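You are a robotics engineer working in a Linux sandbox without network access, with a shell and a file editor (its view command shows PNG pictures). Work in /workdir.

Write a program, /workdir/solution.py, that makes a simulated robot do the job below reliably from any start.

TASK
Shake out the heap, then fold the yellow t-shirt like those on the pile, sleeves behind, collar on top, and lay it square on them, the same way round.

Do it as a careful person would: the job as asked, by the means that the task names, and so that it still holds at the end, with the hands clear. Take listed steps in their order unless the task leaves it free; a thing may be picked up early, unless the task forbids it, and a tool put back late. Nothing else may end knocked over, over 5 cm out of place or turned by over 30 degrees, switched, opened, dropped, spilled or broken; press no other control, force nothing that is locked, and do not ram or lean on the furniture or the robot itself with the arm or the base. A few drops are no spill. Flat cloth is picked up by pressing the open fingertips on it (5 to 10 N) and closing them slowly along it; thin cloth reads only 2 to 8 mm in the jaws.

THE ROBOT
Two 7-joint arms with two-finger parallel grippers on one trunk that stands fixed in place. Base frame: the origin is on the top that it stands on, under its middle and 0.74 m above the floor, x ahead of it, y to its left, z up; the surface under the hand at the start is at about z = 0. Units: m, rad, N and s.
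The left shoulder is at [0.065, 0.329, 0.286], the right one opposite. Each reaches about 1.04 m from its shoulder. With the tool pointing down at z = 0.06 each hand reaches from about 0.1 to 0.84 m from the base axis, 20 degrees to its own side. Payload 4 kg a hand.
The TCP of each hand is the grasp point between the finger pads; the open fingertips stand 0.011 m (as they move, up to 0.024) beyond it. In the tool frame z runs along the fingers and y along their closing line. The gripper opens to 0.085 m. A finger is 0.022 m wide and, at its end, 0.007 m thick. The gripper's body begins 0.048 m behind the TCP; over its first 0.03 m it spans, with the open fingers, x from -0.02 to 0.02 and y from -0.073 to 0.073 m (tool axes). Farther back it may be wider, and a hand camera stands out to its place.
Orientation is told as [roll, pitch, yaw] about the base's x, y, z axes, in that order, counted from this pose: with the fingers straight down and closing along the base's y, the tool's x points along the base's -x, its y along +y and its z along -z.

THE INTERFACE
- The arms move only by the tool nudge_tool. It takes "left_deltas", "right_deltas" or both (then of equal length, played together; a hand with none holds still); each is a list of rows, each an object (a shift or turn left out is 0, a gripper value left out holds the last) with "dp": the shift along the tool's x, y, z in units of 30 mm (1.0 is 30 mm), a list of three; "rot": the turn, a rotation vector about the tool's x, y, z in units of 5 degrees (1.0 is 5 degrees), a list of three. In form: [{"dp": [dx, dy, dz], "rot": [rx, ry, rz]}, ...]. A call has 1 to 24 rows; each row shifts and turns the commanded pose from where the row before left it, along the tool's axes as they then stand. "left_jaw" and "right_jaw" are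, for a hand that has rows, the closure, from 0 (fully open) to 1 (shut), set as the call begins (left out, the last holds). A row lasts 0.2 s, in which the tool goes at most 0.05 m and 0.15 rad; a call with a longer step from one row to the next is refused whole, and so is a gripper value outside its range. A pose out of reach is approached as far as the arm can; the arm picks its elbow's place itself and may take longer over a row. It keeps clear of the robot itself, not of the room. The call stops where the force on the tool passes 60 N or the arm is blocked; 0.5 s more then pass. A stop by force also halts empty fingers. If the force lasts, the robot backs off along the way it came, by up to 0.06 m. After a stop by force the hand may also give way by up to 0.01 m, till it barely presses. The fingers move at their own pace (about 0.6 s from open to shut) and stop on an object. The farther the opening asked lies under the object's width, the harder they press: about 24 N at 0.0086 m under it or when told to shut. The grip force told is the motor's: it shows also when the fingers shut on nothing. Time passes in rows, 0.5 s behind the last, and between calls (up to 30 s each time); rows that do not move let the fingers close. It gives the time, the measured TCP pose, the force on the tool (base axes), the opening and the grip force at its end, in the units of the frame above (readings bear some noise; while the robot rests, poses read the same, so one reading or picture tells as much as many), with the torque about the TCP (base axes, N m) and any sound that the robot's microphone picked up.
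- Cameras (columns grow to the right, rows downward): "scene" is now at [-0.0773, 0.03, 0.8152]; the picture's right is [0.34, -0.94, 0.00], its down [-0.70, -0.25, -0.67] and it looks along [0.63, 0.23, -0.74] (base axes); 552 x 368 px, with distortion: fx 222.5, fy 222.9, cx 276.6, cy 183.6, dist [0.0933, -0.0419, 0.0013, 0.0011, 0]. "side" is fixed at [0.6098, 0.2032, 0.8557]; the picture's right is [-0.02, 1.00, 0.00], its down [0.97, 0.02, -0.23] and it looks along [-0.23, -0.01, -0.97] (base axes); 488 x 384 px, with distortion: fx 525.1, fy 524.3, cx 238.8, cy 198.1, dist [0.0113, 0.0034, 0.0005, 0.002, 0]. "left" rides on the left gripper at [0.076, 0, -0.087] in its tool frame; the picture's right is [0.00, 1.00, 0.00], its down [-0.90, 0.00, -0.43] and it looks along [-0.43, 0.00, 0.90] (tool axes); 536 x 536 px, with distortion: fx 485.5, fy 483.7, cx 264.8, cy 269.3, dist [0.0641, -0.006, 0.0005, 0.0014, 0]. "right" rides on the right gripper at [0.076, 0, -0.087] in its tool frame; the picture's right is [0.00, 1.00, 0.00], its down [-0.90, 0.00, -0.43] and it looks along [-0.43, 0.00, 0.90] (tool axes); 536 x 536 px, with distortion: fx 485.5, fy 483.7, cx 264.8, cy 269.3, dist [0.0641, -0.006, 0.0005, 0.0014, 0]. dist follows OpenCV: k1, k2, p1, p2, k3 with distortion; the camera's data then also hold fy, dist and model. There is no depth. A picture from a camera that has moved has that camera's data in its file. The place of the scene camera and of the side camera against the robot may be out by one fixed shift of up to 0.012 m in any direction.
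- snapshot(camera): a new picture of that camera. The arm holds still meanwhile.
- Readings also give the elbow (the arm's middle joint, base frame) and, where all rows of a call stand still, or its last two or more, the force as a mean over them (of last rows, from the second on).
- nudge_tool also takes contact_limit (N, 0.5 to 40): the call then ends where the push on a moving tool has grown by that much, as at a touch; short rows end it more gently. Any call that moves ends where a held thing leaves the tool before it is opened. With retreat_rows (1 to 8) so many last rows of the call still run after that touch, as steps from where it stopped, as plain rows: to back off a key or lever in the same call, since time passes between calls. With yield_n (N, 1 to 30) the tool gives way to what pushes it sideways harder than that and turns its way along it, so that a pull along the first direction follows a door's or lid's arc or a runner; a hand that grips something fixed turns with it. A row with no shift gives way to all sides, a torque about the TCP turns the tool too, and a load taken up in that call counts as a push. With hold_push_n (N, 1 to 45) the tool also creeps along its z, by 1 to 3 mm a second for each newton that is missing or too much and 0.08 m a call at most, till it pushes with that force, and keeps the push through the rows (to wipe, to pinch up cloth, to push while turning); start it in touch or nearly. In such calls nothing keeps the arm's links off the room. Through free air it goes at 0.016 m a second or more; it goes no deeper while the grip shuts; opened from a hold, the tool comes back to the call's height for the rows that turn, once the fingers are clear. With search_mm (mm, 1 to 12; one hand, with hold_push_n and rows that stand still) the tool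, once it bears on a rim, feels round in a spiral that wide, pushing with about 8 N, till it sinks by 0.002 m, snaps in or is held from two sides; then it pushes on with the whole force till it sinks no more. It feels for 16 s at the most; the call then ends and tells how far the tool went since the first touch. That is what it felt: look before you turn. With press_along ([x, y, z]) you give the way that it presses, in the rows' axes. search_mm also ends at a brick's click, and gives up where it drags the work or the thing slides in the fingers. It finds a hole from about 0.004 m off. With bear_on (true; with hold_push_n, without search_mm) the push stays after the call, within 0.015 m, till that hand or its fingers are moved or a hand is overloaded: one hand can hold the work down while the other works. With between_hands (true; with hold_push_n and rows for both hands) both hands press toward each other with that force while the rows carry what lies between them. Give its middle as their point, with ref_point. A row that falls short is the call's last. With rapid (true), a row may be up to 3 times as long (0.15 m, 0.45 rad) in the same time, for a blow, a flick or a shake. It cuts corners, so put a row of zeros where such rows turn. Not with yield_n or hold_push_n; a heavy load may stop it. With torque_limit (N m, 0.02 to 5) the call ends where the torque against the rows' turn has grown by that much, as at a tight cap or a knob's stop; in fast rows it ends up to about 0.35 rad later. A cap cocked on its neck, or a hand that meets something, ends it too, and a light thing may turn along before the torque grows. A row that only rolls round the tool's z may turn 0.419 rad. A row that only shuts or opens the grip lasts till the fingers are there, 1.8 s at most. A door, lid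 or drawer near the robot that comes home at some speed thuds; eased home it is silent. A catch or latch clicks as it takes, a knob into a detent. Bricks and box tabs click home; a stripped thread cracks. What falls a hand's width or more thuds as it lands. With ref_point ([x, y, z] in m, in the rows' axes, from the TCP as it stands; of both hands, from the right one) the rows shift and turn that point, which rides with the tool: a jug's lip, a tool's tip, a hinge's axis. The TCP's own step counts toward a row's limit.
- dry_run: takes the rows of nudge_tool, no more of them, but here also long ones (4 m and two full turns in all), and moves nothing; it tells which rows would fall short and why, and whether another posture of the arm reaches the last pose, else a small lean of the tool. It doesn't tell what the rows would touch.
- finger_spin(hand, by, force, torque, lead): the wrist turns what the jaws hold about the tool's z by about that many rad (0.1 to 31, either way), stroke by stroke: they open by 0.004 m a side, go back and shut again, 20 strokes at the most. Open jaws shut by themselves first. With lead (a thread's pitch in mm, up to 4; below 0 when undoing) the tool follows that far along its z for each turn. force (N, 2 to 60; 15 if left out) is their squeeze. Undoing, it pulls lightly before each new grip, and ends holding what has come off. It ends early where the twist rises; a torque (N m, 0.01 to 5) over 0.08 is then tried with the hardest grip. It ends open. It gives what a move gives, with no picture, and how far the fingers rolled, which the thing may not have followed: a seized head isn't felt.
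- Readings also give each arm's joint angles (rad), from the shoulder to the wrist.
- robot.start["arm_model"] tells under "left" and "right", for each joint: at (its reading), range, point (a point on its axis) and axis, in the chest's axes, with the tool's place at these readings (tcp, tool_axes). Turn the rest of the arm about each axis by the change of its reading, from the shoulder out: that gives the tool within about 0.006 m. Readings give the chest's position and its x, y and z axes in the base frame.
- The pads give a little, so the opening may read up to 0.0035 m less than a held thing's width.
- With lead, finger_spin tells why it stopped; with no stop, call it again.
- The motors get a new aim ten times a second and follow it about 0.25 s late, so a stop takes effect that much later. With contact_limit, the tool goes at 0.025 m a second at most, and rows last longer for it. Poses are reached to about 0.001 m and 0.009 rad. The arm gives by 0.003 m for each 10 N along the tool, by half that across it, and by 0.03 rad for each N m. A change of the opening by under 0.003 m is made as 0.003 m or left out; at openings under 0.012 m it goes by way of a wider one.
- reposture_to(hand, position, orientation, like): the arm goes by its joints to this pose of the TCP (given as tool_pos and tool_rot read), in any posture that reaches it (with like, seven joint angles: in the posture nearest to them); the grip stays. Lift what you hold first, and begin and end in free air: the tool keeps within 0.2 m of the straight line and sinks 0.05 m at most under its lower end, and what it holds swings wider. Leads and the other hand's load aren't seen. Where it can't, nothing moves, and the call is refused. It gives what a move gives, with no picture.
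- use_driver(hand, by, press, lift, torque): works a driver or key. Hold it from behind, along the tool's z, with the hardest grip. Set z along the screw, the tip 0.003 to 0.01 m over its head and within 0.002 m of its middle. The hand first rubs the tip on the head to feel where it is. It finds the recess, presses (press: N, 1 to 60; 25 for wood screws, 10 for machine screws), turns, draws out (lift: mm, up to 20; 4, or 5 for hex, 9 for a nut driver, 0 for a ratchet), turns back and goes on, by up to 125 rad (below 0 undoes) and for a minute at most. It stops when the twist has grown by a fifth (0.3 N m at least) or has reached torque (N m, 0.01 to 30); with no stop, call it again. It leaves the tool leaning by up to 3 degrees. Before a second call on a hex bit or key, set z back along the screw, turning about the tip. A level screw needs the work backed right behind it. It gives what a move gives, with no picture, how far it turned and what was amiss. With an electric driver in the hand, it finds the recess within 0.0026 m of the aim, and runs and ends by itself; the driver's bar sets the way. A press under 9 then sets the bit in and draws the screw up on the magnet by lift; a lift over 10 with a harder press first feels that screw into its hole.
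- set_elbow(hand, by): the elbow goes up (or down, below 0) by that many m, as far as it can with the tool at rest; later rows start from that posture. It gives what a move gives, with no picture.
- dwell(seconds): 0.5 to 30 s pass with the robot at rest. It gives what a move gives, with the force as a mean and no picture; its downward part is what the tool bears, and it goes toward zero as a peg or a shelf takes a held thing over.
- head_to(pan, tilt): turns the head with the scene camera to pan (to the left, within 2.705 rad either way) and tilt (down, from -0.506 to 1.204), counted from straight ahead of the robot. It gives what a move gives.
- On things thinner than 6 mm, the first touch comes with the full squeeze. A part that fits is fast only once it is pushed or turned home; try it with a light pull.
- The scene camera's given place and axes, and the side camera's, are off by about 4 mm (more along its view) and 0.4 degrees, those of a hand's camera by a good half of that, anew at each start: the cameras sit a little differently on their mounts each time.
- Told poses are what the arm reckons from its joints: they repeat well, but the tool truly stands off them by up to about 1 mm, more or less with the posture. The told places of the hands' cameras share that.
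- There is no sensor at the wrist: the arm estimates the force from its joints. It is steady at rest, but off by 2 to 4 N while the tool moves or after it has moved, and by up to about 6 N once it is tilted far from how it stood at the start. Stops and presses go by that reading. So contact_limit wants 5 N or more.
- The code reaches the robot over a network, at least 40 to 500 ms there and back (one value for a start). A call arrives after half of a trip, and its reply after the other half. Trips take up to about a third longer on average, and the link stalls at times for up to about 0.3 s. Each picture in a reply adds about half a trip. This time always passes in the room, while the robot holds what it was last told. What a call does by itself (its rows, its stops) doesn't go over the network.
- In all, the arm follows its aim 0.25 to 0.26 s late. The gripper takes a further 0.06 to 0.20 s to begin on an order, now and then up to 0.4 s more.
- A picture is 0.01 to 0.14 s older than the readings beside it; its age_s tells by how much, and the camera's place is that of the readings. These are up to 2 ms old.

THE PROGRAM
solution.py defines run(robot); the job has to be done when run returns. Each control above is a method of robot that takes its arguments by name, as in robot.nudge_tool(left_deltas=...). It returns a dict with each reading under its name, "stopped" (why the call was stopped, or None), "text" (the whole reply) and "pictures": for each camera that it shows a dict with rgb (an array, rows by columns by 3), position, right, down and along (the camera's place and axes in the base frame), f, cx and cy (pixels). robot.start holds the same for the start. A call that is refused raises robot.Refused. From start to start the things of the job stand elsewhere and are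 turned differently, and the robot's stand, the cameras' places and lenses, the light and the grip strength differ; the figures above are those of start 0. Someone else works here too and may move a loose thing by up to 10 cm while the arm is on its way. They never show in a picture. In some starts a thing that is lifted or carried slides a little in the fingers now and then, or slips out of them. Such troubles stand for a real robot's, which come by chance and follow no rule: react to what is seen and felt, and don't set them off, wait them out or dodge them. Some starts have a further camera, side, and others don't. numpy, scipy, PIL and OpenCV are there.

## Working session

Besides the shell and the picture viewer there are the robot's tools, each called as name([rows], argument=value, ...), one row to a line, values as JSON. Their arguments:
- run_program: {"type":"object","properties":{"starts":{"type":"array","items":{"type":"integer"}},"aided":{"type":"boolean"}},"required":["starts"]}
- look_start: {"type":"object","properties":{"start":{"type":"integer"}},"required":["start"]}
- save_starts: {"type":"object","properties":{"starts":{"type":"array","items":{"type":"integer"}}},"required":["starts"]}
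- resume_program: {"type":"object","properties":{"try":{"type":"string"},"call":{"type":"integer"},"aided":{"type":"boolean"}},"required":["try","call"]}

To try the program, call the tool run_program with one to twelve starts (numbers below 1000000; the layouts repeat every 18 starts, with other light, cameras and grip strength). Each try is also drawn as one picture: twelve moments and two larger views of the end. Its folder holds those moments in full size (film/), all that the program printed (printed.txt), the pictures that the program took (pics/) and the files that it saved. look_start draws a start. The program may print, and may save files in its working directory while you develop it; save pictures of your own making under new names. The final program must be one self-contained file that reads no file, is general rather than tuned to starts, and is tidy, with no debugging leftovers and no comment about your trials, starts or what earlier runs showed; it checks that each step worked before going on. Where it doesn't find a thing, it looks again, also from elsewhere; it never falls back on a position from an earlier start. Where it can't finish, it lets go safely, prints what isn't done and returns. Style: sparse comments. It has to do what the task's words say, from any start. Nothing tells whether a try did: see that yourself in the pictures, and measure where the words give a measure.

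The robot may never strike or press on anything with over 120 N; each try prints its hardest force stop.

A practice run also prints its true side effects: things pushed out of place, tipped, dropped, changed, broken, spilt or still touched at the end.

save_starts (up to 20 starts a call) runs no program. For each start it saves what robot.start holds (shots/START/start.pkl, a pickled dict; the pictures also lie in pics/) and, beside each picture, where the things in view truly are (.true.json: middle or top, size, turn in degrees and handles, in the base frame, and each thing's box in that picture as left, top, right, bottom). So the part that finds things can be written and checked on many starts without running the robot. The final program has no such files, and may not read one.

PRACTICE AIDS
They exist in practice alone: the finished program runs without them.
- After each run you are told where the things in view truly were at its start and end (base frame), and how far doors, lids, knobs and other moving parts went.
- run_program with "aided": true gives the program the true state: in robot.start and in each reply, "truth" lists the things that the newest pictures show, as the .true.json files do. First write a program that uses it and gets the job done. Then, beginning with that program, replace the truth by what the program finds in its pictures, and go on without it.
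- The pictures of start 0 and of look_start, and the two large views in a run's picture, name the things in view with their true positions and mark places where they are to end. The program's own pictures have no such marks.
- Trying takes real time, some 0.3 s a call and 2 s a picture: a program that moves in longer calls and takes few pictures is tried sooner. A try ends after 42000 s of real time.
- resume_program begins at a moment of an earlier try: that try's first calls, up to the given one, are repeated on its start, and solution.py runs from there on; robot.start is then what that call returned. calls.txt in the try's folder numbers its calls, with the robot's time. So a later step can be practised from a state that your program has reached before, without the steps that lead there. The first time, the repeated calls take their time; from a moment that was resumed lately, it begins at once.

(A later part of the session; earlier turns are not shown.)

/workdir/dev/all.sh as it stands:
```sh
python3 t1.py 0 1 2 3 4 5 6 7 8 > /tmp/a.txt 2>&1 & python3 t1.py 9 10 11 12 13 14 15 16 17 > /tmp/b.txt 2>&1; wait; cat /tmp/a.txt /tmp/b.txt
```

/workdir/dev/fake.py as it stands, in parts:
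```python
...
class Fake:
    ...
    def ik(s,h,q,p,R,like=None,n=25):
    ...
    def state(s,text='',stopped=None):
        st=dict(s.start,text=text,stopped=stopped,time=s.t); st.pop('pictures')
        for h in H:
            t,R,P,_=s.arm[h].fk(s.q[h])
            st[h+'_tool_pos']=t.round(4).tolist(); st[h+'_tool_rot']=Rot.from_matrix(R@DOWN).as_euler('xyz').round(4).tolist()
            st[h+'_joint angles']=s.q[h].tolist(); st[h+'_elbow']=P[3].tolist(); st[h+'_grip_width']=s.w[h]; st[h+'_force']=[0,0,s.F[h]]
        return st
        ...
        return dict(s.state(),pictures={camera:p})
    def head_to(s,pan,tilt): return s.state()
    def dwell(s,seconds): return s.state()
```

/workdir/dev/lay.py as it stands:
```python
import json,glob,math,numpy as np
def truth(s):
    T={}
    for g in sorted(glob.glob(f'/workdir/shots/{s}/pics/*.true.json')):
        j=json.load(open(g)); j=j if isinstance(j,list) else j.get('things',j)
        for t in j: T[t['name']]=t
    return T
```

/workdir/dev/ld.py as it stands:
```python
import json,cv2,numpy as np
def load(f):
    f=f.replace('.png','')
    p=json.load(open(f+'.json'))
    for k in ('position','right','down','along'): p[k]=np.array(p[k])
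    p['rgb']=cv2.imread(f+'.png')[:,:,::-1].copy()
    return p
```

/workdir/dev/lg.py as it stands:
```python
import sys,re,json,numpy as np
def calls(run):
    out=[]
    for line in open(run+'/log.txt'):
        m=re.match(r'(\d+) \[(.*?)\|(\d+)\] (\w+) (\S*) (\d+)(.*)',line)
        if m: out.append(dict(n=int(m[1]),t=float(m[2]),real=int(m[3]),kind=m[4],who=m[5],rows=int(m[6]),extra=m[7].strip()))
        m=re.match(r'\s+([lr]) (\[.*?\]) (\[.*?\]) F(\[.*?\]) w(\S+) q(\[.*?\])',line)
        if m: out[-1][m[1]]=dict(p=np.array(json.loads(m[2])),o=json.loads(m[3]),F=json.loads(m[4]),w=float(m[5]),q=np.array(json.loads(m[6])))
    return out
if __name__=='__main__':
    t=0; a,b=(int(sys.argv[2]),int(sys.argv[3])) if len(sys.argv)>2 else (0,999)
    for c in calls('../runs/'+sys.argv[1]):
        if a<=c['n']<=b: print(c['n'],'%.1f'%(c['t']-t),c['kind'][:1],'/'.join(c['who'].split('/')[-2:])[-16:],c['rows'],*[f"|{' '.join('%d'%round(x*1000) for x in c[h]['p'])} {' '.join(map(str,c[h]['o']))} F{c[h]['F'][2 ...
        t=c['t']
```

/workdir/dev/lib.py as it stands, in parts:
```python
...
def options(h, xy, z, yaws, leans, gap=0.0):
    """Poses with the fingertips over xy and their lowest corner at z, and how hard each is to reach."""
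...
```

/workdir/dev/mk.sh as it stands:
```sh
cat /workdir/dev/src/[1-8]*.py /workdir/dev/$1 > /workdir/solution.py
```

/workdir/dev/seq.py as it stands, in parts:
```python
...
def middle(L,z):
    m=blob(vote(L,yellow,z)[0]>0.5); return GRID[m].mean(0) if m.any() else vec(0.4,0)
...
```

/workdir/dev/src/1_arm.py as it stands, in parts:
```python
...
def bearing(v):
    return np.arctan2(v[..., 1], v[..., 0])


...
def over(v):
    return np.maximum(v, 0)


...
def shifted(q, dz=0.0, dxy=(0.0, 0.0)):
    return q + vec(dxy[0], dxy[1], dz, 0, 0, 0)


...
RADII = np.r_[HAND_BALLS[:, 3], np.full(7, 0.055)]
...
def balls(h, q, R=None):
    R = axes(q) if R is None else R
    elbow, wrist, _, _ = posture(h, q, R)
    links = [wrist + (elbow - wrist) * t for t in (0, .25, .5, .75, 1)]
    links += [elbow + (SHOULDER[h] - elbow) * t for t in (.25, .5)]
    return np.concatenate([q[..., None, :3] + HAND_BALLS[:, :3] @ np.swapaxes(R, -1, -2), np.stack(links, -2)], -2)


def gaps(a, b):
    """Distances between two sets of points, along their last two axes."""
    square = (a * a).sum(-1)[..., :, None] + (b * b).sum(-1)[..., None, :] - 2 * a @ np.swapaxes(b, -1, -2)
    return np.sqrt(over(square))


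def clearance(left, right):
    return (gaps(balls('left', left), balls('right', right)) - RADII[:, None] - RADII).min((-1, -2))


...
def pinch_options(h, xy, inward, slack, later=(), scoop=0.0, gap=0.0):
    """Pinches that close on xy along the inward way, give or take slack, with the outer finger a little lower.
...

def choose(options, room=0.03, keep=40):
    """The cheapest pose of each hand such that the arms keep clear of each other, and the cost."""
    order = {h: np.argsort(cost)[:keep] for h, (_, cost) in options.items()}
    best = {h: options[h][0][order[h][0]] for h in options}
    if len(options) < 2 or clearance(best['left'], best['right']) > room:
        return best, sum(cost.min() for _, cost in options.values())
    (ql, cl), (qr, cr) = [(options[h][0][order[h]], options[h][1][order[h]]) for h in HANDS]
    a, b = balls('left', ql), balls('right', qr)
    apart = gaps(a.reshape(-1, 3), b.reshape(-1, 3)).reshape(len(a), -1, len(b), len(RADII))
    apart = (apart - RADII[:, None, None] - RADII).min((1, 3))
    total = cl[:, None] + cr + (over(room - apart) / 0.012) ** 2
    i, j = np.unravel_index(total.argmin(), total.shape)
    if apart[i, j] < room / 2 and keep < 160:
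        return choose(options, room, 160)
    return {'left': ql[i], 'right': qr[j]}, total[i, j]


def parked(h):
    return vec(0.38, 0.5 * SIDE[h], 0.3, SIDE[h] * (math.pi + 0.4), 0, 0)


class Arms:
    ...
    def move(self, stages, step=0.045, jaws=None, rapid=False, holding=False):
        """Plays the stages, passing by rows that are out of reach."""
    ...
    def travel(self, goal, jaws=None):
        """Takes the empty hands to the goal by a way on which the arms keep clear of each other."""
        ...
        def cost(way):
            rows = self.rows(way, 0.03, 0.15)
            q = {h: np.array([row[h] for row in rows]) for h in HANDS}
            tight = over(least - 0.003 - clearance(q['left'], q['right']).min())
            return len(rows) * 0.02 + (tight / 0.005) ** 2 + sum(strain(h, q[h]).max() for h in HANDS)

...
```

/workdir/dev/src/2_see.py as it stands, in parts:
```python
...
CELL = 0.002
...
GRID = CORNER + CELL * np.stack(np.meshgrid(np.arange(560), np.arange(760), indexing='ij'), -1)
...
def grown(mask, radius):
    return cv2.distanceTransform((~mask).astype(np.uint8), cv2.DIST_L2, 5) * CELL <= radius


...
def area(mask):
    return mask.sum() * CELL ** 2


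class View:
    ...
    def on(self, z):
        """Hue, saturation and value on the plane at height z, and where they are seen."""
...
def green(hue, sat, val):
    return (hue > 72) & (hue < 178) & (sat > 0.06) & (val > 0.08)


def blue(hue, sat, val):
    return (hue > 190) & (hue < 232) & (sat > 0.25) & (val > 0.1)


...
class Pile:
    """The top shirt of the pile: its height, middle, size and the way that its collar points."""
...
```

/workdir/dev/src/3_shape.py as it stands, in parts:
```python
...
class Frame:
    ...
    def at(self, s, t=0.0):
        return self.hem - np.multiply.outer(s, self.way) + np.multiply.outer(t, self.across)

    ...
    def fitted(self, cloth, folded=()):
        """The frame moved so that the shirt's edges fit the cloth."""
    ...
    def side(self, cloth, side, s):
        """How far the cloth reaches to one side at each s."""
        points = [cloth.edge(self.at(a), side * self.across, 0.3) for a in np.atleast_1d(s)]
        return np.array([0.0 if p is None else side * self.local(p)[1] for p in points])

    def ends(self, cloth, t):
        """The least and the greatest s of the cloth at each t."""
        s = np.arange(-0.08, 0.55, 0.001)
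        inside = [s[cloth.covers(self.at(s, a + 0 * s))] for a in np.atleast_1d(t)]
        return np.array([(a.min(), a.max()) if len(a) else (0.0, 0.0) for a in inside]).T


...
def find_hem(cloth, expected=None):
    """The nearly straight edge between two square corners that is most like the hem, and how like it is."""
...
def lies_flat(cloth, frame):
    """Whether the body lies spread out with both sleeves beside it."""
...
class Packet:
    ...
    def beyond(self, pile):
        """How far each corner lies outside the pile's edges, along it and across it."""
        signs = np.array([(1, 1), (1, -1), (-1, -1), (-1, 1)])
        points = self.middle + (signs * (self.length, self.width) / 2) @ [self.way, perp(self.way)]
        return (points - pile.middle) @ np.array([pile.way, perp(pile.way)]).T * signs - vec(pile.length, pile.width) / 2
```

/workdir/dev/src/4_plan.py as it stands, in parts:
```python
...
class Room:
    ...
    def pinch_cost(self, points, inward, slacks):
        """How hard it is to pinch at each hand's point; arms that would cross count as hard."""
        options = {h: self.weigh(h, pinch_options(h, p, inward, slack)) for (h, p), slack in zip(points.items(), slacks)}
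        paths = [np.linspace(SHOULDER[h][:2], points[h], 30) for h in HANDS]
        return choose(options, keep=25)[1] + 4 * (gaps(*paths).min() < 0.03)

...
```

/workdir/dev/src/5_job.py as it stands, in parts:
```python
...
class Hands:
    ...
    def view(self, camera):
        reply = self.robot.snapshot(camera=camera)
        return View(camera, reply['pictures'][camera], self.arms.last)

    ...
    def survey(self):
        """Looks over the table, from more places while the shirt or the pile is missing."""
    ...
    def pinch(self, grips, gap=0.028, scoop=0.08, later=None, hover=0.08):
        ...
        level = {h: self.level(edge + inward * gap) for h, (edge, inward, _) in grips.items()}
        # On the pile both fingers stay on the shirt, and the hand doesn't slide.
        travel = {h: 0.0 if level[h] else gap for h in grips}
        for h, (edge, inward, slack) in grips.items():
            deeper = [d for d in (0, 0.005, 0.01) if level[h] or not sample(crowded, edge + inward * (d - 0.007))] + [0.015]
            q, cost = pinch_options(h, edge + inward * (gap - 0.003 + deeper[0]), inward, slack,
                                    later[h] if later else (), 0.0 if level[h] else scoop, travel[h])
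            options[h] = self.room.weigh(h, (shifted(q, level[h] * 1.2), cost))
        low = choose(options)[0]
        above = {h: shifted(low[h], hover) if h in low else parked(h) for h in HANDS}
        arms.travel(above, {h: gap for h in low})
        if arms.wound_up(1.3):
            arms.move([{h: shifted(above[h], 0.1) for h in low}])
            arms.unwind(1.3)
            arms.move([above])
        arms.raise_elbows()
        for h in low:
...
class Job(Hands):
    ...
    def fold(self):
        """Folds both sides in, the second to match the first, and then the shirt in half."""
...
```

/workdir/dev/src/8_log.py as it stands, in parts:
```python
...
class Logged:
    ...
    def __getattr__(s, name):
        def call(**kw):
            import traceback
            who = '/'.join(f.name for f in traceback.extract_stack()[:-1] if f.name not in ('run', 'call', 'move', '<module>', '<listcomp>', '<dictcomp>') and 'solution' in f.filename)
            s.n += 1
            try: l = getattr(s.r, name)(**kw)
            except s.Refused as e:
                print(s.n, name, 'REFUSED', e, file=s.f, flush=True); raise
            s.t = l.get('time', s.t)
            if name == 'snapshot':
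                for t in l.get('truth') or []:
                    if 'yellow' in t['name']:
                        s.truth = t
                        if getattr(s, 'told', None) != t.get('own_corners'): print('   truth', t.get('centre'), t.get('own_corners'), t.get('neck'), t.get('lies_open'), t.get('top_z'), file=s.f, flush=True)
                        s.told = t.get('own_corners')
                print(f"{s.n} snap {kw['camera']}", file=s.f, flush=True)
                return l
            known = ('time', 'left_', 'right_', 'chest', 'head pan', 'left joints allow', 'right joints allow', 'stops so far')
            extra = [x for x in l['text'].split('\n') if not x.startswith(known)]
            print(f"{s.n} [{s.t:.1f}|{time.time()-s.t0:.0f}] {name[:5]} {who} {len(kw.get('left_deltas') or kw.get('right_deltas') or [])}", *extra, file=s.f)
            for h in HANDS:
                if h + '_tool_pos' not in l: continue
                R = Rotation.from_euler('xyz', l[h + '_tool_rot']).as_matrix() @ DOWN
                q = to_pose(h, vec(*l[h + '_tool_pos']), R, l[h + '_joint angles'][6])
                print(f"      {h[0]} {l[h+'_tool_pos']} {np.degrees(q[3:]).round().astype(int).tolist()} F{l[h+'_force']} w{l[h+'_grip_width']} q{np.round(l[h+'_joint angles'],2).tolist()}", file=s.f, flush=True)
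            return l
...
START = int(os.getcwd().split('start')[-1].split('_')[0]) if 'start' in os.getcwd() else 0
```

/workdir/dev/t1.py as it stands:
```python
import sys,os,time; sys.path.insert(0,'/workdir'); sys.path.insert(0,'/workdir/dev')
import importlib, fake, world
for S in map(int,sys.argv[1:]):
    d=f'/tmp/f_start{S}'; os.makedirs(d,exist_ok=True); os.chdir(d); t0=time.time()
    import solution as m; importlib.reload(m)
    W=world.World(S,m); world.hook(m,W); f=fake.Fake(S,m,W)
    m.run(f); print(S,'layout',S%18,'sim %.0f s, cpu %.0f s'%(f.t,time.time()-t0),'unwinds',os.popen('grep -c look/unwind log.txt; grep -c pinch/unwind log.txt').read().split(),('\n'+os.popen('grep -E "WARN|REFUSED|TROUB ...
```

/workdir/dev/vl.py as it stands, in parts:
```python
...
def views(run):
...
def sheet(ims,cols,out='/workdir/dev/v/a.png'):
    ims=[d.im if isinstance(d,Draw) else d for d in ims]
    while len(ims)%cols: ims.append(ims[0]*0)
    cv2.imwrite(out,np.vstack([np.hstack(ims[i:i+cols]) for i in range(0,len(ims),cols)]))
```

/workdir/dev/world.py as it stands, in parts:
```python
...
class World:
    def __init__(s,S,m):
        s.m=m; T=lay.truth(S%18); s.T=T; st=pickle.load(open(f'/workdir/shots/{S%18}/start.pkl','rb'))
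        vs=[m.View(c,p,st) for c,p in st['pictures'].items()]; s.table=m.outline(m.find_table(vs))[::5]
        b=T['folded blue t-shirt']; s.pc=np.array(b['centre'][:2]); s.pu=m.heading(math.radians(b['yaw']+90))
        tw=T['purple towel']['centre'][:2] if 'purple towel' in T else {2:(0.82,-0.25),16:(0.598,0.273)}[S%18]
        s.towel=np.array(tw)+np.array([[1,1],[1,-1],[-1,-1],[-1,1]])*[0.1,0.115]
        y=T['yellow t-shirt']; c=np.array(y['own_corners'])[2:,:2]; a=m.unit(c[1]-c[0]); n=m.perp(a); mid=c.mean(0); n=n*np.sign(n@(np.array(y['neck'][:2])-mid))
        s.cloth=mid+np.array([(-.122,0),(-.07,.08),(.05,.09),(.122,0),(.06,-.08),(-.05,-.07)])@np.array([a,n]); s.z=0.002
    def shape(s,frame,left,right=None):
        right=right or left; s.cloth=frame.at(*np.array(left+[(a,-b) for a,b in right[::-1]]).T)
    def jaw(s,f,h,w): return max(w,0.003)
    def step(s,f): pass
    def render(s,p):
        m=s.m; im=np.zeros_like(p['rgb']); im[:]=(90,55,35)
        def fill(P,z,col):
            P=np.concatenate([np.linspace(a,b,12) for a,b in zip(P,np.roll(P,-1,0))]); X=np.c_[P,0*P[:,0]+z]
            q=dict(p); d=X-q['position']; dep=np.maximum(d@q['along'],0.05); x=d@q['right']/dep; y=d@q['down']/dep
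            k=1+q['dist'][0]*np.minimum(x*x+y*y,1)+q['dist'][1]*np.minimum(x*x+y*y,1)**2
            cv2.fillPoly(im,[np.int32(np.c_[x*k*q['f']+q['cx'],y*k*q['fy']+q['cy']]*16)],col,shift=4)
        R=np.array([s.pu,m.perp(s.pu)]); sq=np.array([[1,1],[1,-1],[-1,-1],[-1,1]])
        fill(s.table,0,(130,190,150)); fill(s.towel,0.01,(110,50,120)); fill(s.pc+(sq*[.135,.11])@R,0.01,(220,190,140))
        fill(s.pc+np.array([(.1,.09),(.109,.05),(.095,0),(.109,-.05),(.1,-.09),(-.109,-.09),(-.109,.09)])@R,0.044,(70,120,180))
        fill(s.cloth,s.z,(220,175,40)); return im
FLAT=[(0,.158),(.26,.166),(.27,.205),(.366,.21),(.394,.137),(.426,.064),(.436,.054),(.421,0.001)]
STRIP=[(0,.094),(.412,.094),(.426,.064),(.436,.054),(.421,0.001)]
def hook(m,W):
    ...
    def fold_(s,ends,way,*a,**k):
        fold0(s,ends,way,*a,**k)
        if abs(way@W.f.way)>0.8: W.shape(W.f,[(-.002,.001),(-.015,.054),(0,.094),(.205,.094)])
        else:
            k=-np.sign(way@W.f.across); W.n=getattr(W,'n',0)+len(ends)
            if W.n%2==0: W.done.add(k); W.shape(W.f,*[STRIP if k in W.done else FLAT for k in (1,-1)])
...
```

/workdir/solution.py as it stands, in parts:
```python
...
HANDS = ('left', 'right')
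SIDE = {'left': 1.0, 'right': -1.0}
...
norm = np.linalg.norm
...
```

```bash
cd /workdir/dev
cat > src/6_run.py <<'EOF'


def run(robot):
    job = Job(robot)
    for tries_left in range(3, -1, -1):
        try:
            job.survey()
            job.spread()
            job.fold()
            job.stack()
            break
        except (Trouble, robot.Refused) as trouble:
            job.put_down()
            if not tries_left or job.arms.last['time'] > PATIENCE:
                print(f'The yellow t-shirt is not folded and laid on the pile: {trouble}.')
                break
    with contextlib.suppress(Trouble, robot.Refused):
        job.arms.travel({h: parked(h) for h in HANDS})
EOF
cat > x3.py <<'EOF'


def fr(f): return '%s %.1f'%(f.hem.round(3),math.degrees(bearing(f.way)))
Job0,run0=Job,run
if START%2:
    SIDE_RELEASE=(0.25,(0.04,0.003)); CROSS_RELEASE=(0.25,(0.045,0.003))
class Dev(Job0):
    def note(s,*a): s.robot.note(*a)
    def lay(s,grips,gap,hover,span,hang,end,way,line):
        s.note('lay to',end.round(3),'%.0f'%math.degrees(bearing(way))); Job0.lay(s,grips,gap,hover,span,hang,end,way,line)
    def see_cloth(s,*a,**k):
        Job0.see_cloth(s,*a,**k); C=s.cloth
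        if not s.__dict__.get('flat'):
            hem,score=find_hem(C,s.frame); s.note('cloth area %.3f motif %.0f whole %s hem %.2f'%(C.area,C.motif*1e4,C.whole,score),*((fr(hem.fitted(C)),lies_flat(C,hem.fitted(C))) if hem else ()))
    def spread(s):
        s.flat=False; Job0.spread(s); s.flat=True
    def refit(s,folded):
        Job0.refit(s,folded); f=s.frame; S=np.arange(0.02,0.41,0.04)
        s.note('frame',fr(f),'sides',*[(f.side(s.cloth,k,S)*1000).round().astype(int) for k in (1,-1)],'ends',*(f.ends(s.cloth,np.linspace(-.066,.066,3))*1000).round().astype(int))
    def see_pile(s):
        Job0.see_pile(s); P=s.pile; s.note('pile',P.middle.round(4),'%.1f top %.3f size %.3f %.3f'%(math.degrees(bearing(P.way)),P.top,P.length,P.width))
    def see_packet(s,*a):
        try: Job0.see_packet(s,*a)
        finally:
            P=s.packet
            if P: s.note('packet',P.middle.round(4),'%.1f size %.3f %.3f fill %.2f motif %.0f'%(math.degrees(bearing(P.way)),P.length,P.width,P.fill,s.cloth.motif*1e4),'beyond',(P.beyond(s.pile)*1000).round().astype(int).tolist() if norm(P.middle-s.pile.middle)<0.1 else '')
    def pinch(s,*a,**k):
        try: Job0.pinch(s,*a,**k)
        except Missed as e: s.note('missed',e); raise
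    def attempt(s,step,again):
        def logged(n):
            try: return step(n)
            except Missed as e: s.note('attempt missed',e); raise
        return Job0.attempt(s,logged,again)
    def put_down(s):
        import sys; s.note('TROUBLE',repr(sys.exc_info()[1])); s.view('scene'); Job0.put_down(s)
        s.troubles=getattr(s,'troubles',0)+1
        if s.troubles>=MAX_TROUBLES: raise StopIteration
    def stack(s):
        Job0.stack(s); s.note('DONE')
        if PAT: s.pat()
    def pat(s):
        f=s.packet.frame; yaws={}
        for a in (-0.06,0.0,0.06):
            opts={}
            for h in HANDS:
                q,c=pinch_options(h,f.at(a,SIDE[h]*0.056),-f.way,0.3); opts[h]=(shifted(q,s.pile.top+0.03),c)
            low=choose(opts)[0]
            s.arms.travel({h:shifted(low[h],0.04) for h in HANDS},{h:0.05 for h in HANDS})
            s.arms.move([{h:shifted(low[h],-0.015) for h in HANDS}],0.02)
            s.arms.call([{h:s.arms.aim[h] for h in HANDS}]*4,hold_push_n=5)
            s.arms.move([{h:shifted(low[h],0.04) for h in HANDS}],0.03)
        s.note('patted'); s.see_packet(s.pile.middle,s.pile.way,0.05)
Job=Dev; MAX_TROUBLES=2; PAT=START%3==0
def run(robot):
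    try: run0(Logged(robot))
    except StopIteration: pass
EOF
python3 - <<'EOF'
import re
p='/workdir/dev/world.py'; s=open(p).read()
s=s.replace("def jaw(s,f,h,w): return max(w,0.003)","def jaw(s,f,h,w): return max(w,0.008 if s.motif else 0.003)")
s=s.replace("s.m=m; T=","s.motif=False; s.m=m; T=")
s=s.replace("fill(s.cloth,s.z,(220,175,40)); return im","fill(s.cloth,s.z,(220,175,40))\n        if s.motif: fill(s.cloth.mean(0)+sq*0.03,s.z,(200,50,30))\n        return im")
s=s.replace("if abs(way@W.f.way)>0.8: W.shape(","if abs(way@W.f.way)>0.8: W.motif=True; W.shape(")
open(p,'w').write(s)
p='/workdir/dev/fake.py'; s=open(p).read()
s=s.replace("    def head_to(","""    def set_elbow(s,hand,by):
        like=s.q[hand].copy(); like[2]=0; q,ep,er=s.ik(hand,s.q[hand],*s.aim[hand],like,60)
        if ep<0.003: s.q[hand]=q
        s.t+=2; return s.state()
    def head_to(""")
open(p,'w').write(s)
p='/workdir/dev/src/8_log.py'; s=open(p).read()
s=s.replace("t.get('lies_open'), t.get('top_z'), file","t.get('lies_open'), t.get('top_z'), 'C', t.get('corners'), file")
open(p,'w').write(s)
p='/workdir/dev/t1.py'; s=open(p).read()
s=s.replace("WARN|REFUSED|TROUBLE|missed","WARN|REFUSED|TROUBLE|missed").replace("grep -c pinch/unwind log.txt'","grep -c pinch/unwind log.txt; grep -c raise_elbows log.txt; grep -c DONE log.txt'")
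open(p,'w').write(s)
EOF
sh mk.sh x3.py; time sh all.sh
```

```text
0 layout 0 sim 152 s, cpu 19 s unwinds ['6', '0', '0', '1'] 
1 layout 1 sim 124 s, cpu 18 s unwinds ['3', '0', '1', '1'] 
61 [84.9|12] nudge fold/attempt/attempt/logged/<lambda>/fold_across/pinch/pinch/travel 6  WARN clearance -0.016
64 [86.4|13] nudge fold/attempt/attempt/logged/<lambda>/fold_across/pinch/pinch 4  WARN clearance 0.002
2 layout 2 sim 123 s, cpu 24 s unwinds ['4', '0', '0', '1'] 
3 layout 3 sim 149 s, cpu 14 s unwinds ['5', '0', '2', '1'] 
4 layout 4 sim 126 s, cpu 15 s unwinds ['3', '0', '2', '1'] 
5 layout 5 sim 138 s, cpu 14 s unwinds ['10', '0', '1', '1'] 
6 layout 6 sim 146 s, cpu 15 s unwinds ['3', '0', '0', '1'] 
7 layout 7 sim 133 s, cpu 17 s unwinds ['5', '0', '1', '1'] 
8 layout 8 sim 133 s, cpu 16 s unwinds ['5', '0', '0', '1'] 
33 [51.6|9] nudge spread/spread/lay_from_hem/lay/lay 24  WARN clearance 0.004
56 [82.5|11] nudge fold/attempt/attempt/logged/<lambda>/fold_side/fold_in/fold_over/let_go 7  WARN clearance 0.006
57 [85.4|11] nudge fold/refit/refit/see_cloth/see_cloth/look/travel 11  WARN clearance 0.009
60 [87.3|12] nudge fold/attempt/attempt/logged/<lambda>/fold_across/pinch/pinch/travel 6  WARN clearance -0.014
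63 [88.8|12] nudge fold/attempt/attempt/logged/<lambda>/fold_across/pinch/pinch 4  WARN clearance -0.003
83 [121.4|15] nudge stack/stack/attempt/attempt/logged/carry_packet/lay_packet 18  WARN clearance 0.006
9 layout 9 sim 152 s, cpu 15 s unwinds ['5', '0', '2', '1'] 
87 [123.3|12] nudge stack/stack/attempt/attempt/logged/carry_packet/lay_packet 14  WARN clearance -0.000
10 layout 10 sim 130 s, cpu 19 s unwinds ['4', '0', '1', '1'] 
11 layout 11 sim 131 s, cpu 21 s unwinds ['7', '0', '0', '1'] 
70 [100.6|14] nudge fold/attempt/attempt/logged/<lambda>/fold_across/fold_over/let_go 7  WARN clearance 0.010
12 layout 12 sim 149 s, cpu 15 s unwinds ['6', '0', '1', '1'] 
13 layout 13 sim 125 s, cpu 13 s unwinds ['2', '0', '3', '1'] 
14 layout 14 sim 134 s, cpu 14 s unwinds ['7', '0', '1', '1'] 
87 [123.8|13] nudge stack/stack/attempt/attempt/logged/carry_packet/lay_packet 17  WARN clearance 0.009
15 layout 15 sim 148 s, cpu 19 s unwinds ['8', '0', '0', '1'] 
16 layout 16 sim 129 s, cpu 18 s unwinds ['2', '0', '2', '1'] 
17 layout 17 sim 135 s, cpu 16 s unwinds ['6', '0', '1', '1'] 
34 [56.8|8] nudge spread/spread/lay_from_hem/lay/lay 24  WARN clearance 0.008
64 [95.1|11] nudge fold/attempt/attempt/logged/<lambda>/fold_across/pinch/pinch/travel 6  WARN clearance -0.013
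67 [96.6|11] nudge fold/attempt/attempt/logged/<lambda>/fold_across/pinch/pinch 4  WARN clearance -0.000
real	2m33.795s
user	4m33.105s
sys	0m27.136s
```

```bash
cd /workdir/dev; for s in 1 17; do grep -n -A3 -E "fold_across" /tmp/f_start$s/log.txt | cut -c1-220 | head -40; echo; done
```

```text
147:61 [84.9|12] nudge fold/attempt/attempt/logged/<lambda>/fold_across/pinch/pinch/travel 6  WARN clearance -0.016
148-      l [0.4593, 0.4562, 0.1074] [200, 7, -4] F[0, 0, 0] w0.04 q[-0.36, 0.48, 0.05, 1.99, -0.24, 0.6, 0.24]
149-      r [0.3089, 0.3928, 0.1086] [-143, 20, 8] F[0, 0, 0] w0.04 q[1.41, 1.17, 0.2, 0.58, 0.14, 1.19, -0.74]
150-62 snap left
--
152:64 [86.4|13] nudge fold/attempt/attempt/logged/<lambda>/fold_across/pinch/pinch 4  WARN clearance 0.002
153-      l [0.4593, 0.4562, 0.0294] [200, 7, -4] F[0, 0, 0] w0.04 q[-0.4, 0.65, -0.01, 2.04, -0.3, 0.37, 0.31]
154-      r [0.3088, 0.3928, 0.0306] [-143, 20, 8] F[0, 0, 0] w0.04 q[1.42, 1.25, 0.2, 0.65, 0.14, 1.05, -0.78]
155:65 [88.1|13] nudge fold/attempt/attempt/logged/<lambda>/fold_across/pinch/pinch 5 
156-      l [0.4661, 0.4374, 0.0294] [200, 7, -4] F[0, 0, 7] w0.04 q[-0.34, 0.65, -0.0, 2.05, -0.31, 0.37, 0.27]
157-      r [0.3198, 0.3782, 0.0306] [-143, 20, 8] F[0, 0, 7] w0.04 q[1.41, 1.21, 0.2, 0.75, 0.14, 0.98, -0.77]
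158:66 [89.6|13] nudge fold/attempt/attempt/logged/<lambda>/fold_across/pinch/pinch 4 
159-      l [0.4663, 0.4374, 0.0297] [200, 7, -4] F[0, 0, 0] w0.003 q[-0.34, 0.65, -0.0, 2.05, -0.31, 0.37, 0.27]
160-      r [0.3199, 0.3783, 0.0309] [-143, 20, 8] F[0, 0, 0] w0.003 q[1.41, 1.21, 0.2, 0.75, 0.14, 0.99, -0.77]
161:67 [93.9|13] nudge fold/attempt/attempt/logged/<lambda>/fold_across/fold_over 18 
162-      l [0.5902, 0.1068, 0.0438] [200, -5, 13] F[0, 0, 0] w0.003 q[0.61, 1.03, 0.28, 1.09, -0.07, 1.22, -0.76]
163-      r [0.4449, 0.0536, 0.0456] [-143, 2, 20] F[0, 0, 0] w0.003 q[0.45, 0.78, -0.28, 1.78, -0.19, 0.37, 0.19]
164:68 [96.0|13] nudge fold/attempt/attempt/logged/<lambda>/fold_across/fold_over/let_go 7 
165-      l [0.6092, 0.0552, 0.1125] [200, -5, 13] F[0, 0, 0] w0.03 q[0.63, 1.06, 0.28, 0.77, -0.08, 1.51, -0.81]
166-      r [0.4639, 0.002, 0.1145] [-143, 2, 20] F[0, 0, 0] w0.03 q[0.3, 0.63, -0.32, 1.78, -0.18, 0.55, 0.26]
167-69 [97.7|13] nudge fold/see_packet/see_packet/see_cloth/see_cloth/look/travel 5 

156:64 [95.1|11] nudge fold/attempt/attempt/logged/<lambda>/fold_across/pinch/pinch/travel 6  WARN clearance -0.013
157-      l [0.3265, 0.3088, 0.1085] [206, -11, -12] F[0, 0, 0] w0.04 q[-0.0, 0.4, 0.18, 2.19, -0.34, 0.82, -0.01]
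158-      r [0.184, 0.2563, 0.1074] [-160, -3, -8] F[0, 0, 0] w0.04 q[1.34, 0.97, -0.02, 0.95, 0.0, 1.36, -1.01]
159-65 snap left
--
161:67 [96.6|11] nudge fold/attempt/attempt/logged/<lambda>/fold_across/pinch/pinch 4  WARN clearance -0.000
162-      l [0.3264, 0.3089, 0.0306] [206, -11, -12] F[0, 0, 0] w0.04 q[-0.07, 0.61, 0.1, 2.25, -0.47, 0.56, 0.14]
163-      r [0.184, 0.2563, 0.0294] [-160, -3, -8] F[0, 0, 0] w0.04 q[1.34, 1.07, -0.02, 1.01, 0.0, 1.2, -1.0]
164:68 [98.3|11] nudge fold/attempt/attempt/logged/<lambda>/fold_across/pinch/pinch 5 
165-      l [0.335, 0.2909, 0.0306] [206, -11, -12] F[0, 0, 7] w0.04 q[-0.01, 0.62, 0.09, 2.23, -0.48, 0.57, 0.09]
166-      r [0.1908, 0.2374, 0.0294] [-160, -3, -8] F[0, 0, 7] w0.04 q[1.32, 1.03, -0.02, 1.11, 0.0, 1.15, -0.99]
167:69 [99.8|11] nudge fold/attempt/attempt/logged/<lambda>/fold_across/pinch/pinch 4 
168-      l [0.3351, 0.291, 0.0309] [206, -11, -12] F[0, 0, 0] w0.003 q[-0.01, 0.62, 0.1, 2.23, -0.48, 0.57, 0.09]
169-      r [0.1909, 0.2375, 0.0297] [-160, -3, -8] F[0, 0, 0] w0.003 q[1.32, 1.03, -0.02, 1.11, 0.0, 1.15, -0.99]
170:70 [104.1|12] nudge fold/attempt/attempt/logged/<lambda>/fold_across/fold_over 18 
171-      l [0.4537, -0.0429, 0.0445] [206, -12, 13] F[0, 0, 0] w0.003 q[0.87, 1.05, 0.24, 1.05, -0.17, 1.37, -1.11]
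172-      r [0.3101, -0.0945, 0.0438] [-160, -5, 13] F[0, 0, 0] w0.003 q[0.33, 0.58, -0.27, 2.26, -0.35, 0.28, 0.14]
173:71 [106.2|12] nudge fold/attempt/attempt/logged/<lambda>/fold_across/fold_over/let_go 7 
174-      l [0.4726, -0.0945, 0.114] [206, -12, 13] F[0, 0, 0] w0.03 q[0.87, 1.12, 0.24, 0.65, -0.18, 1.7, -1.17]
175-      r [0.329, -0.1461, 0.1125] [-160, -5, 13] F[0, 0, 0] w0.03 q[0.16, 0.38, -0.26, 2.21, -0.29, 0.57, 0.21]
176-72 [108.1|12] nudge fold/see_packet/see_packet/see_cloth/see_cloth/look/travel 6 
```

```bash
cd /workdir/dev
python3 - <<'EOF'
p='src/1_arm.py'; s=open(p).read()
old=s[s.index("def choose("):s.index("def parked(")]
new='''def choose(options, room=0.03, keep=40, lifts=(0.0,)):
    """The cheapest pose of each hand such that the arms keep clear of each other at all lifts, and the cost."""
    order = {h: np.argsort(cost)[:keep] for h, (_, cost) in options.items()}
    best = {h: options[h][0][order[h][0]] for h in options}
    if len(options) < 2 or all(clearance(*(shifted(best[h], dz) for h in HANDS)) > room for dz in lifts):
        return best, sum(cost.min() for _, cost in options.values())
    (ql, cl), (qr, cr) = [(options[h][0][order[h]], options[h][1][order[h]]) for h in HANDS]
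    apart = np.inf
    for dz in lifts:
        a, b = balls('left', shifted(ql, dz)), balls('right', shifted(qr, dz))
        between = gaps(a.reshape(-1, 3), b.reshape(-1, 3)).reshape(len(a), -1, len(b), len(RADII))
        apart = np.minimum(apart, (between - RADII[:, None, None] - RADII).min((1, 3)))
    total = cl[:, None] + cr + (over(room - apart) / 0.012) ** 2
    i, j = np.unravel_index(total.argmin(), total.shape)
    if apart[i, j] < room / 2 and keep < 160:
        return choose(options, room, 160, lifts)
    return {'left': ql[i], 'right': qr[j]}, total[i, j]


'''
s=s.replace(old,new); open(p,'w').write(s)
p='src/4_plan.py'; s=open(p).read()
s=s.replace("choose(options, keep=25)[1]","choose(options, keep=25, lifts=(0.0, 0.1))[1]"); open(p,'w').write(s)
p='src/5_job.py'; s=open(p).read()
s=s.replace("low = choose(options)[0]","low = choose(options, lifts=(0.0, hover))[0]"); open(p,'w').write(s)
EOF
sh mk.sh x3.py; time sh all.sh
```

```text
0 layout 0 sim 152 s, cpu 13 s unwinds ['6', '0', '0', '1'] 
1 layout 1 sim 127 s, cpu 19 s unwinds ['4', '0', '1', '1'] 
61 [85.5|15] nudge fold/attempt/attempt/logged/<lambda>/fold_across/pinch/pinch/travel 9  WARN clearance 0.010
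2 layout 2 sim 123 s, cpu 25 s unwinds ['4', '0', '0', '1'] 
3 layout 3 sim 149 s, cpu 14 s unwinds ['5', '0', '2', '1'] 
4 layout 4 sim 126 s, cpu 19 s unwinds ['3', '0', '2', '1'] 
5 layout 5 sim 138 s, cpu 10 s unwinds ['10', '0', '1', '1'] 
6 layout 6 sim 146 s, cpu 19 s unwinds ['3', '0', '0', '1'] 
7 layout 7 sim 133 s, cpu 16 s unwinds ['5', '0', '1', '1'] 
8 layout 8 sim 133 s, cpu 25 s unwinds ['5', '0', '0', '1'] 
33 [51.6|18] nudge spread/spread/lay_from_hem/lay/lay 24  WARN clearance 0.004
56 [82.5|20] nudge fold/attempt/attempt/logged/<lambda>/fold_side/fold_in/fold_over/let_go 7  WARN clearance 0.006
57 [85.4|21] nudge fold/refit/refit/see_cloth/see_cloth/look/travel 11  WARN clearance 0.009
83 [121.4|24] nudge stack/stack/attempt/attempt/logged/carry_packet/lay_packet 18  WARN clearance 0.006
9 layout 9 sim 152 s, cpu 13 s unwinds ['5', '0', '2', '1'] 
87 [123.3|11] nudge stack/stack/attempt/attempt/logged/carry_packet/lay_packet 14  WARN clearance -0.000
10 layout 10 sim 130 s, cpu 17 s unwinds ['4', '0', '1', '1'] 
11 layout 11 sim 131 s, cpu 23 s unwinds ['7', '0', '0', '1'] 
70 [100.6|19] nudge fold/attempt/attempt/logged/<lambda>/fold_across/fold_over/let_go 7  WARN clearance 0.010
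12 layout 12 sim 149 s, cpu 13 s unwinds ['6', '0', '1', '1'] 
13 layout 13 sim 125 s, cpu 17 s unwinds ['2', '0', '3', '1'] 
14 layout 14 sim 134 s, cpu 13 s unwinds ['7', '0', '1', '1'] 
87 [123.8|12] nudge stack/stack/attempt/attempt/logged/carry_packet/lay_packet 17  WARN clearance 0.009
15 layout 15 sim 148 s, cpu 23 s unwinds ['8', '0', '0', '1'] 
16 layout 16 sim 129 s, cpu 21 s unwinds ['2', '0', '2', '1'] 
17 layout 17 sim 136 s, cpu 20 s unwinds ['6', '0', '2', '1'] 
70 [102.3|17] nudge fold/attempt/attempt/logged/<lambda>/fold_across/fold_over/let_go 7  WARN clearance 0.011
real	2m41.676s
user	4m40.519s
sys	0m37.062s
```

```bash
cd /workdir/dev; cat t2.py vl.py v5.py; grep -n -B1 -A1 "snap" ../runs/009_start216/log.txt | cut -c1-120 | tail -60; ls ../runs/009_start216/pics | head -80
```

```text
from vl import *
from lg import calls
import pickle,kin
for S in (216,218,222,225,219,221,228,230):
    C=calls(f'../runs/009_start{S}')
    i=[k for k,c in enumerate(C) if 'fold_across/fold_over' in c['who']][0]
    a,b,c=C[i-1],C[i],C[i+1]; out=[]
    for h in 'lr':
        q0,q1,q2=[np.r_[x[h]['p'],np.radians(x[h]['o'])] for x in (a,b,c)]
        way=unit(fingertips(q1)[:2]-fingertips(q0)[:2])
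        out.append('%s lean %.0f side %.0f tipz %.0f w %.1f travel %.0f'%(h,np.degrees(q1[4:]@way),np.degrees(q1[4:]@perp(way)),fingertips(q1)[2]*1e3,b[h]['w']*1e3,norm(fingertips(q1)[:2]-fingertips(q0)[:2])*1e3))
    print(S,*out,sep=' | ')
st=pickle.load(open('/workdir/shots/0/start.pkl','rb'))
arm={h[0]:kin.Arm(st['arm_model'][h],np.array(st['chest position'])) for h in HANDS}
np.set_printoptions(precision=3,suppress=True)
rows=[]
for run in glob.glob('../runs/00[89]_start*'):
    for c in calls(run):
        for h in 'lr':
            if h not in c: continue
            P=arm[h].fk(c[h]['q'])[2]; pts=np.r_[np.linspace(P[1],P[3],20),np.linspace(P[3],P[5],20)]
            k=np.argmin(norm(pts[:,:2]-(-0.05,0),axis=1)); rows.append((norm(pts[k,:2]-(-0.05,0)),run[-8:],c['n'],h,pts[k],P[3],'BODY' in c['extra'].upper()))
for r in sorted(rows,key=lambda r:r[0])[:24]: print('%.3f'%r[0],*r[1:])
print(st['arm_model']['right'])
# load the views of a run with the readings from its log
import sys,glob,re,json,os
sys.path.insert(0,'/workdir/dev')
exec(''.join(open(f).read() for f in sorted(glob.glob('/workdir/dev/src/[1-7]*.py'))))
from ld import load
import lay
def views(run):
    pics=sorted(f for f in glob.glob(run+'/pics/*.png') if not os.path.basename(f).startswith('000_')); out=[]; rd={}; k=0; tag=''
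    for line in open(run+'/log.txt'):
        m=re.match(r'\s+([lr]) (\[.*?\]) (\[.*?\])',line)
        if m:
            h={'l':'left','r':'right'}[m[1]]; q=np.r_[json.loads(m[2]),np.radians(json.loads(m[3]))]; R=axes(q)
            rd=dict(rd); rd[h+'_tool_pos']=q[:3]; rd[h+'_tool_rot']=Rotation.from_matrix(R@DOWN).as_euler('xyz'); rd[h+'_elbow']=posture(h,q,R)[0]
        m=re.match(r'(\d+) snap (\w+)',line)
        if m and k<len(pics):
            v=View(m[2],load(pics[k]),rd); v.n=int(m[1]); v.file=pics[k]; v.tag=tag; out.append(v); k+=1
        m=re.match(r'\d+ \[.*?\] \w+ (\S*)',line)
        if m: tag=m[1]
    return out
def rgbmap(vs,z=0.003):
    acc=np.zeros(GRID.shape[:2]+(3,),np.float32); w=np.zeros(GRID.shape[:2],np.float32)
    for v in vs:
        H,S,V_,seen=v.on(z); k=seen*(1 if v.camera in HANDS else 0.01); acc+=cv2.cvtColor(np.dstack([H,S,V_]),cv2.COLOR_HSV2BGR)*k[...,None]; w+=k
    return (acc/np.maximum(w,1e-6)[...,None]*255).astype(np.uint8)
class Draw:
    def __init__(s,im,c,half,scale):
        s.c=np.array(c[:2]); s.half=half; s.k=scale/CELL; n=int(2*half*s.k)
        X,Y=np.meshgrid(s.c[0]+half-np.arange(n)/s.k,s.c[1]+half-np.arange(n)/s.k,indexing='ij')
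        s.im=cv2.remap(im,((Y-CORNER[1])/CELL).astype(np.float32),((X-CORNER[0])/CELL).astype(np.float32),cv2.INTER_LINEAR)
    def px(s,p): p=np.array(p)[...,:2]; return np.int32(np.round((s.c+s.half-p)*s.k))[...,::-1].copy()
    def line(s,p,col,closed=True): cv2.polylines(s.im,[s.px(p)],closed,col,1)
    def dot(s,p,col,r=3): cv2.circle(s.im,tuple(int(a) for a in s.px(p)),r,col,-1)
    def text(s,t,row=0): cv2.putText(s.im,t,(3,13+14*row),0,0.42,(0,0,0),3); cv2.putText(s.im,t,(3,13+14*row),0,0.42,(255,255,255),1)
def sheet(ims,cols,out='/workdir/dev/v/a.png'):
    ims=[d.im if isinstance(d,Draw) else d for d in ims]
    while len(ims)%cols: ims.append(ims[0]*0)
    cv2.imwrite(out,np.vstack([np.hstack(ims[i:i+cols]) for i in range(0,len(ims),cols)]))
# hover pictures: python3 v5.py RUN tag starts
from vl import *
fs=[]
for S in sys.argv[3:]:
    run=f'../runs/{sys.argv[1]}_start{S}'
    vs=[v for v in views(run) if sys.argv[2] in v.tag and 'pinch' in v.tag]
    k=[int(x) for x in os.environ.get('K','').split()] or range(len(vs))
    for i in k:
        if i<len(vs):
            im=cv2.resize(vs[i].picture['rgb'][:440,:,::-1],None,fx=.62,fy=.62,interpolation=cv2.INTER_AREA); cv2.putText(im,f'{S} #{vs[i].n} {vs[i].camera}',(3,14),0,.5,(255,255,255),1); fs.append(im)
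sheet(fs,4)
65:27 snap right
66-28 [54.3|1631] nudge spread/lay_from_hem/lay/lay/pinch/pinch 4
--
93-   truth [0.426, 0.254, 0.005] [[0.693, 0.324, 0.01], [0.575, 0.03, 0.008], [0.27, 0.119, 0.004], [0.405, 0.438, 0.00
94:37 snap left
95:38 snap right
96-# cloth area 0.144 motif 0 whole True hem 1.14 [0.635 0.172] -21.0 True
--
99-      r [0.6641, 0.3112, 0.1047] [-127, 25, 26] F[-0.4, -1.2, -1.4] w0.0296 q[0.86, 1.21, 0.18, 0.61, -0.21, 0.7, 0.2
100:40 snap right
101:41 snap left
102-42 [85.8|2340] nudge fold/attempt/<lambda>/fold_side/fold_in/pinch/pinch 4
--
123-   truth [0.426, 0.221, 0.007] [[0.646, 0.22, 0.025], [0.58, 0.026, 0.008], [0.276, 0.119, 0.004], [0.36, 0.312, 0.0
124:49 snap left
125:50 snap right
126-# frame [0.65  0.164] -22.9 sides [51 58 59 67 68 68 69 70 72 75] [160 159 160 164 162 165 178 212 201 176] ends [ -
--
129-      r [0.5754, 0.0323, 0.1051] [-203, 2, 4] F[0.4, -0.7, 1.0] w0.0296 q[0.72, 0.9, 0.29, 1.14, -0.31, 1.08, -0.8]
130:52 snap right
131:53 snap left
132-54 [114.4|2934] nudge fold/attempt/<lambda>/fold_side/fold_in/pinch/pinch 4
--
153-   truth [0.435, 0.242, 0.008] [[0.646, 0.221, 0.025], [0.623, 0.121, 0.014], [0.339, 0.253, 0.031], [0.366, 0.319, 
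154:61 snap left
155:62 snap right
156-# frame [0.641 0.142] -25.4 sides [73 79 79 83 84 82 81 82 83 84] [79 82 86 87 84 85 84 85 87 86] ends [-7 -2  1] [4
--
159-      r [0.2373, 0.2574, 0.1097] [-116, 10, 7] F[-1.3, -1.5, -0.7] w0.0355 q[1.41, 0.79, 0.11, 1.35, 0.09, 0.84, -0.
160:64 snap left
161:65 snap right
162-66 [140.5|3419] nudge fold/attempt/fold_across/pinch/pinch 4
--
183-   truth [0.553, 0.188, 0.015] [[0.645, 0.221, 0.014], [0.626, 0.124, 0.01], [0.543, 0.131, 0.019], [0.592, 0.242, 0
184:73 snap left
185:74 snap right
186-# pile [ 0.3498 -0.0287] 26.6 top 0.055 size 0.217 0.185
--
189-      r [0.5284, 0.0827, 0.4669] [-136, 18, 28] F[-0.7, -1.2, -2.2] w0.0851 q[0.81, 0.38, 0.33, 1.05, -0.39, 1.22, 0
190:76 snap left
191:77 snap right
192-# packet [0.561  0.1803] -24.6 size 0.220 0.174 fill 0.93 motif 38 beyond 
--
195-      r [0.6028, 0.0852, 0.1108] [-289, -6, 13] F[-1.6, 0.5, 0.1] w0.0485 q[0.78, 1.13, 0.77, 0.79, -0.94, 1.47, -2.
196:79 snap left
197:80 snap right
198-81 [174.1|4249] nudge stack/attempt/carry_packet/pinch/pinch 4
--
210-   truth [0.246, -0.081, 0.184] [[0.227, -0.013, 0.242], [0.276, -0.096, 0.263], [0.26, -0.128, 0.202], [0.231, -0.0
211:85 snap left
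212-   truth [0.243, -0.082, 0.184] [[0.227, -0.013, 0.242], [0.276, -0.096, 0.263], [0.258, -0.129, 0.203], [0.228, -0.
213:86 snap right
214-   truth [0.246, -0.081, 0.184] [[0.227, -0.013, 0.242], [0.276, -0.096, 0.263], [0.26, -0.128, 0.202], [0.231, -0.0
215:87 snap scene
216-88 [188.5|5146] nudge stack/attempt/carry_packet 12
--
228-   truth [0.344, -0.031, 0.068] [[0.371, 0.06, 0.068], [0.434, -0.009, 0.065], [0.383, -0.07, 0.071], [0.325, 0.027,
229:92 snap left
230:93 snap right
231-# packet [ 0.35   -0.0309] 26.6 size 0.212 0.177 fill 0.91 motif 37 beyond [[-3, -6], [-3, -2], [-2, -2], [-2, -6]]
000_left.json
000_left.png
000_right.json
000_right.png
000_scene.json
000_scene.png
000_side.json
000_side.png
004_left.json
004_left.png
005_right.json
005_right.png
006_scene.json
006_scene.png
011_left.json
011_left.png
012_right.json
012_right.png
015_left.json
015_left.png
016_right.json
016_right.png
030_left.json
030_left.png
031_right.json
031_right.png
034_left.json
034_left.png
035_right.json
035_right.png
049_left.json
049_left.png
050_right.json
050_right.png
053_right.json
053_right.png
054_left.json
054_left.png
065_left.json
065_left.png
066_right.json
066_right.png
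068_right.json
068_right.png
069_left.json
069_left.png
080_left.json
080_left.png
081_right.json
081_right.png
084_left.json
084_left.png
085_right.json
085_right.png
095_left.json
095_left.png
096_right.json
096_right.png
098_left.json
098_left.png
099_right.json
099_right.png
102_left.json
102_left.png
103_right.json
103_right.png
109_left.json
109_left.png
110_right.json
110_right.png
111_scene.json
111_scene.png
117_left.json
117_left.png
118_right.json
118_right.png
```

```bash
cd /workdir/dev; cat > t4.py <<'EOF'
# the pile-moved test on aloft pictures
from vl import *
ims=[]
for S in (216,218,219,221,222,228,230):
    vs=views(f'../runs/009_start{S}')
    looks=[v for v in vs if 'see_pile' in v.tag]
    P=Pile(looks[:2]); al=[v for v in vs if v.tag.endswith('carry_packet')]
    out=[]
    for shift in ((0,0),(0.05,0),(0,0.05),(-0.05,0),(0,-0.05),(0.035,0),(0,0.035)):
        mask=np.roll(P.mask,(int(shift[0]/CELL),int(shift[1]/CELL)),(0,1))
        around=norm(GRID-P.middle,axis=-1)<0.3; r=[]
        for v in al[:3]:
            *hsv,seen=v.on(P.top); rim=grown(mask,0.025)&grown(~mask,0.025)
            r.append(area(seen&around&~rim&np.where(mask,green(*hsv),blue(*hsv)))*1e4)
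        out.append('/'.join('%.0f'%a for a in r))
    print(S,'%.3f'%P.top,out)
    ims+=[cv2.resize(v.picture['rgb'][...,::-1],(250,250)) for v in al[:3]]
sheet(ims,6)
EOF
python3 t4.py
```

```text
216 0.055 ['0/0/0', '0/30/4', '16/52/0', '0/6/0', '18/16/4', '0/7/1', '1/20/0']
218 0.052 ['1/0/0', '9/41/75', '26/0/25', '63/5/33', '8/16/26', '1/15/22', '5/0/1']
219 0.061 ['1/0/0', '0/34/0', '27/20/0', '1/0/0', '18/5/0', '1/8/0', '10/9/0']
221 0.058 ['1/0/0', '14/24/0', '20/12/0', '1/0/0', '64/8/0', '2/8/0', '1/1/0']
222 0.054 ['1/0/0', '0/35/7', '24/23/1', '1/1/5', '23/19/35', '0/9/1', '6/8/1']
228 0.048 ['1/0/0', '3/0/0', '24/7/0', '9/0/0', '45/6/0', '0/0/0', '5/2/0']
230 0.057 ['0/0/0', '7/32/0', '17/35/0', '0/0/0', '22/17/0', '0/8/0', '3/17/0']
```

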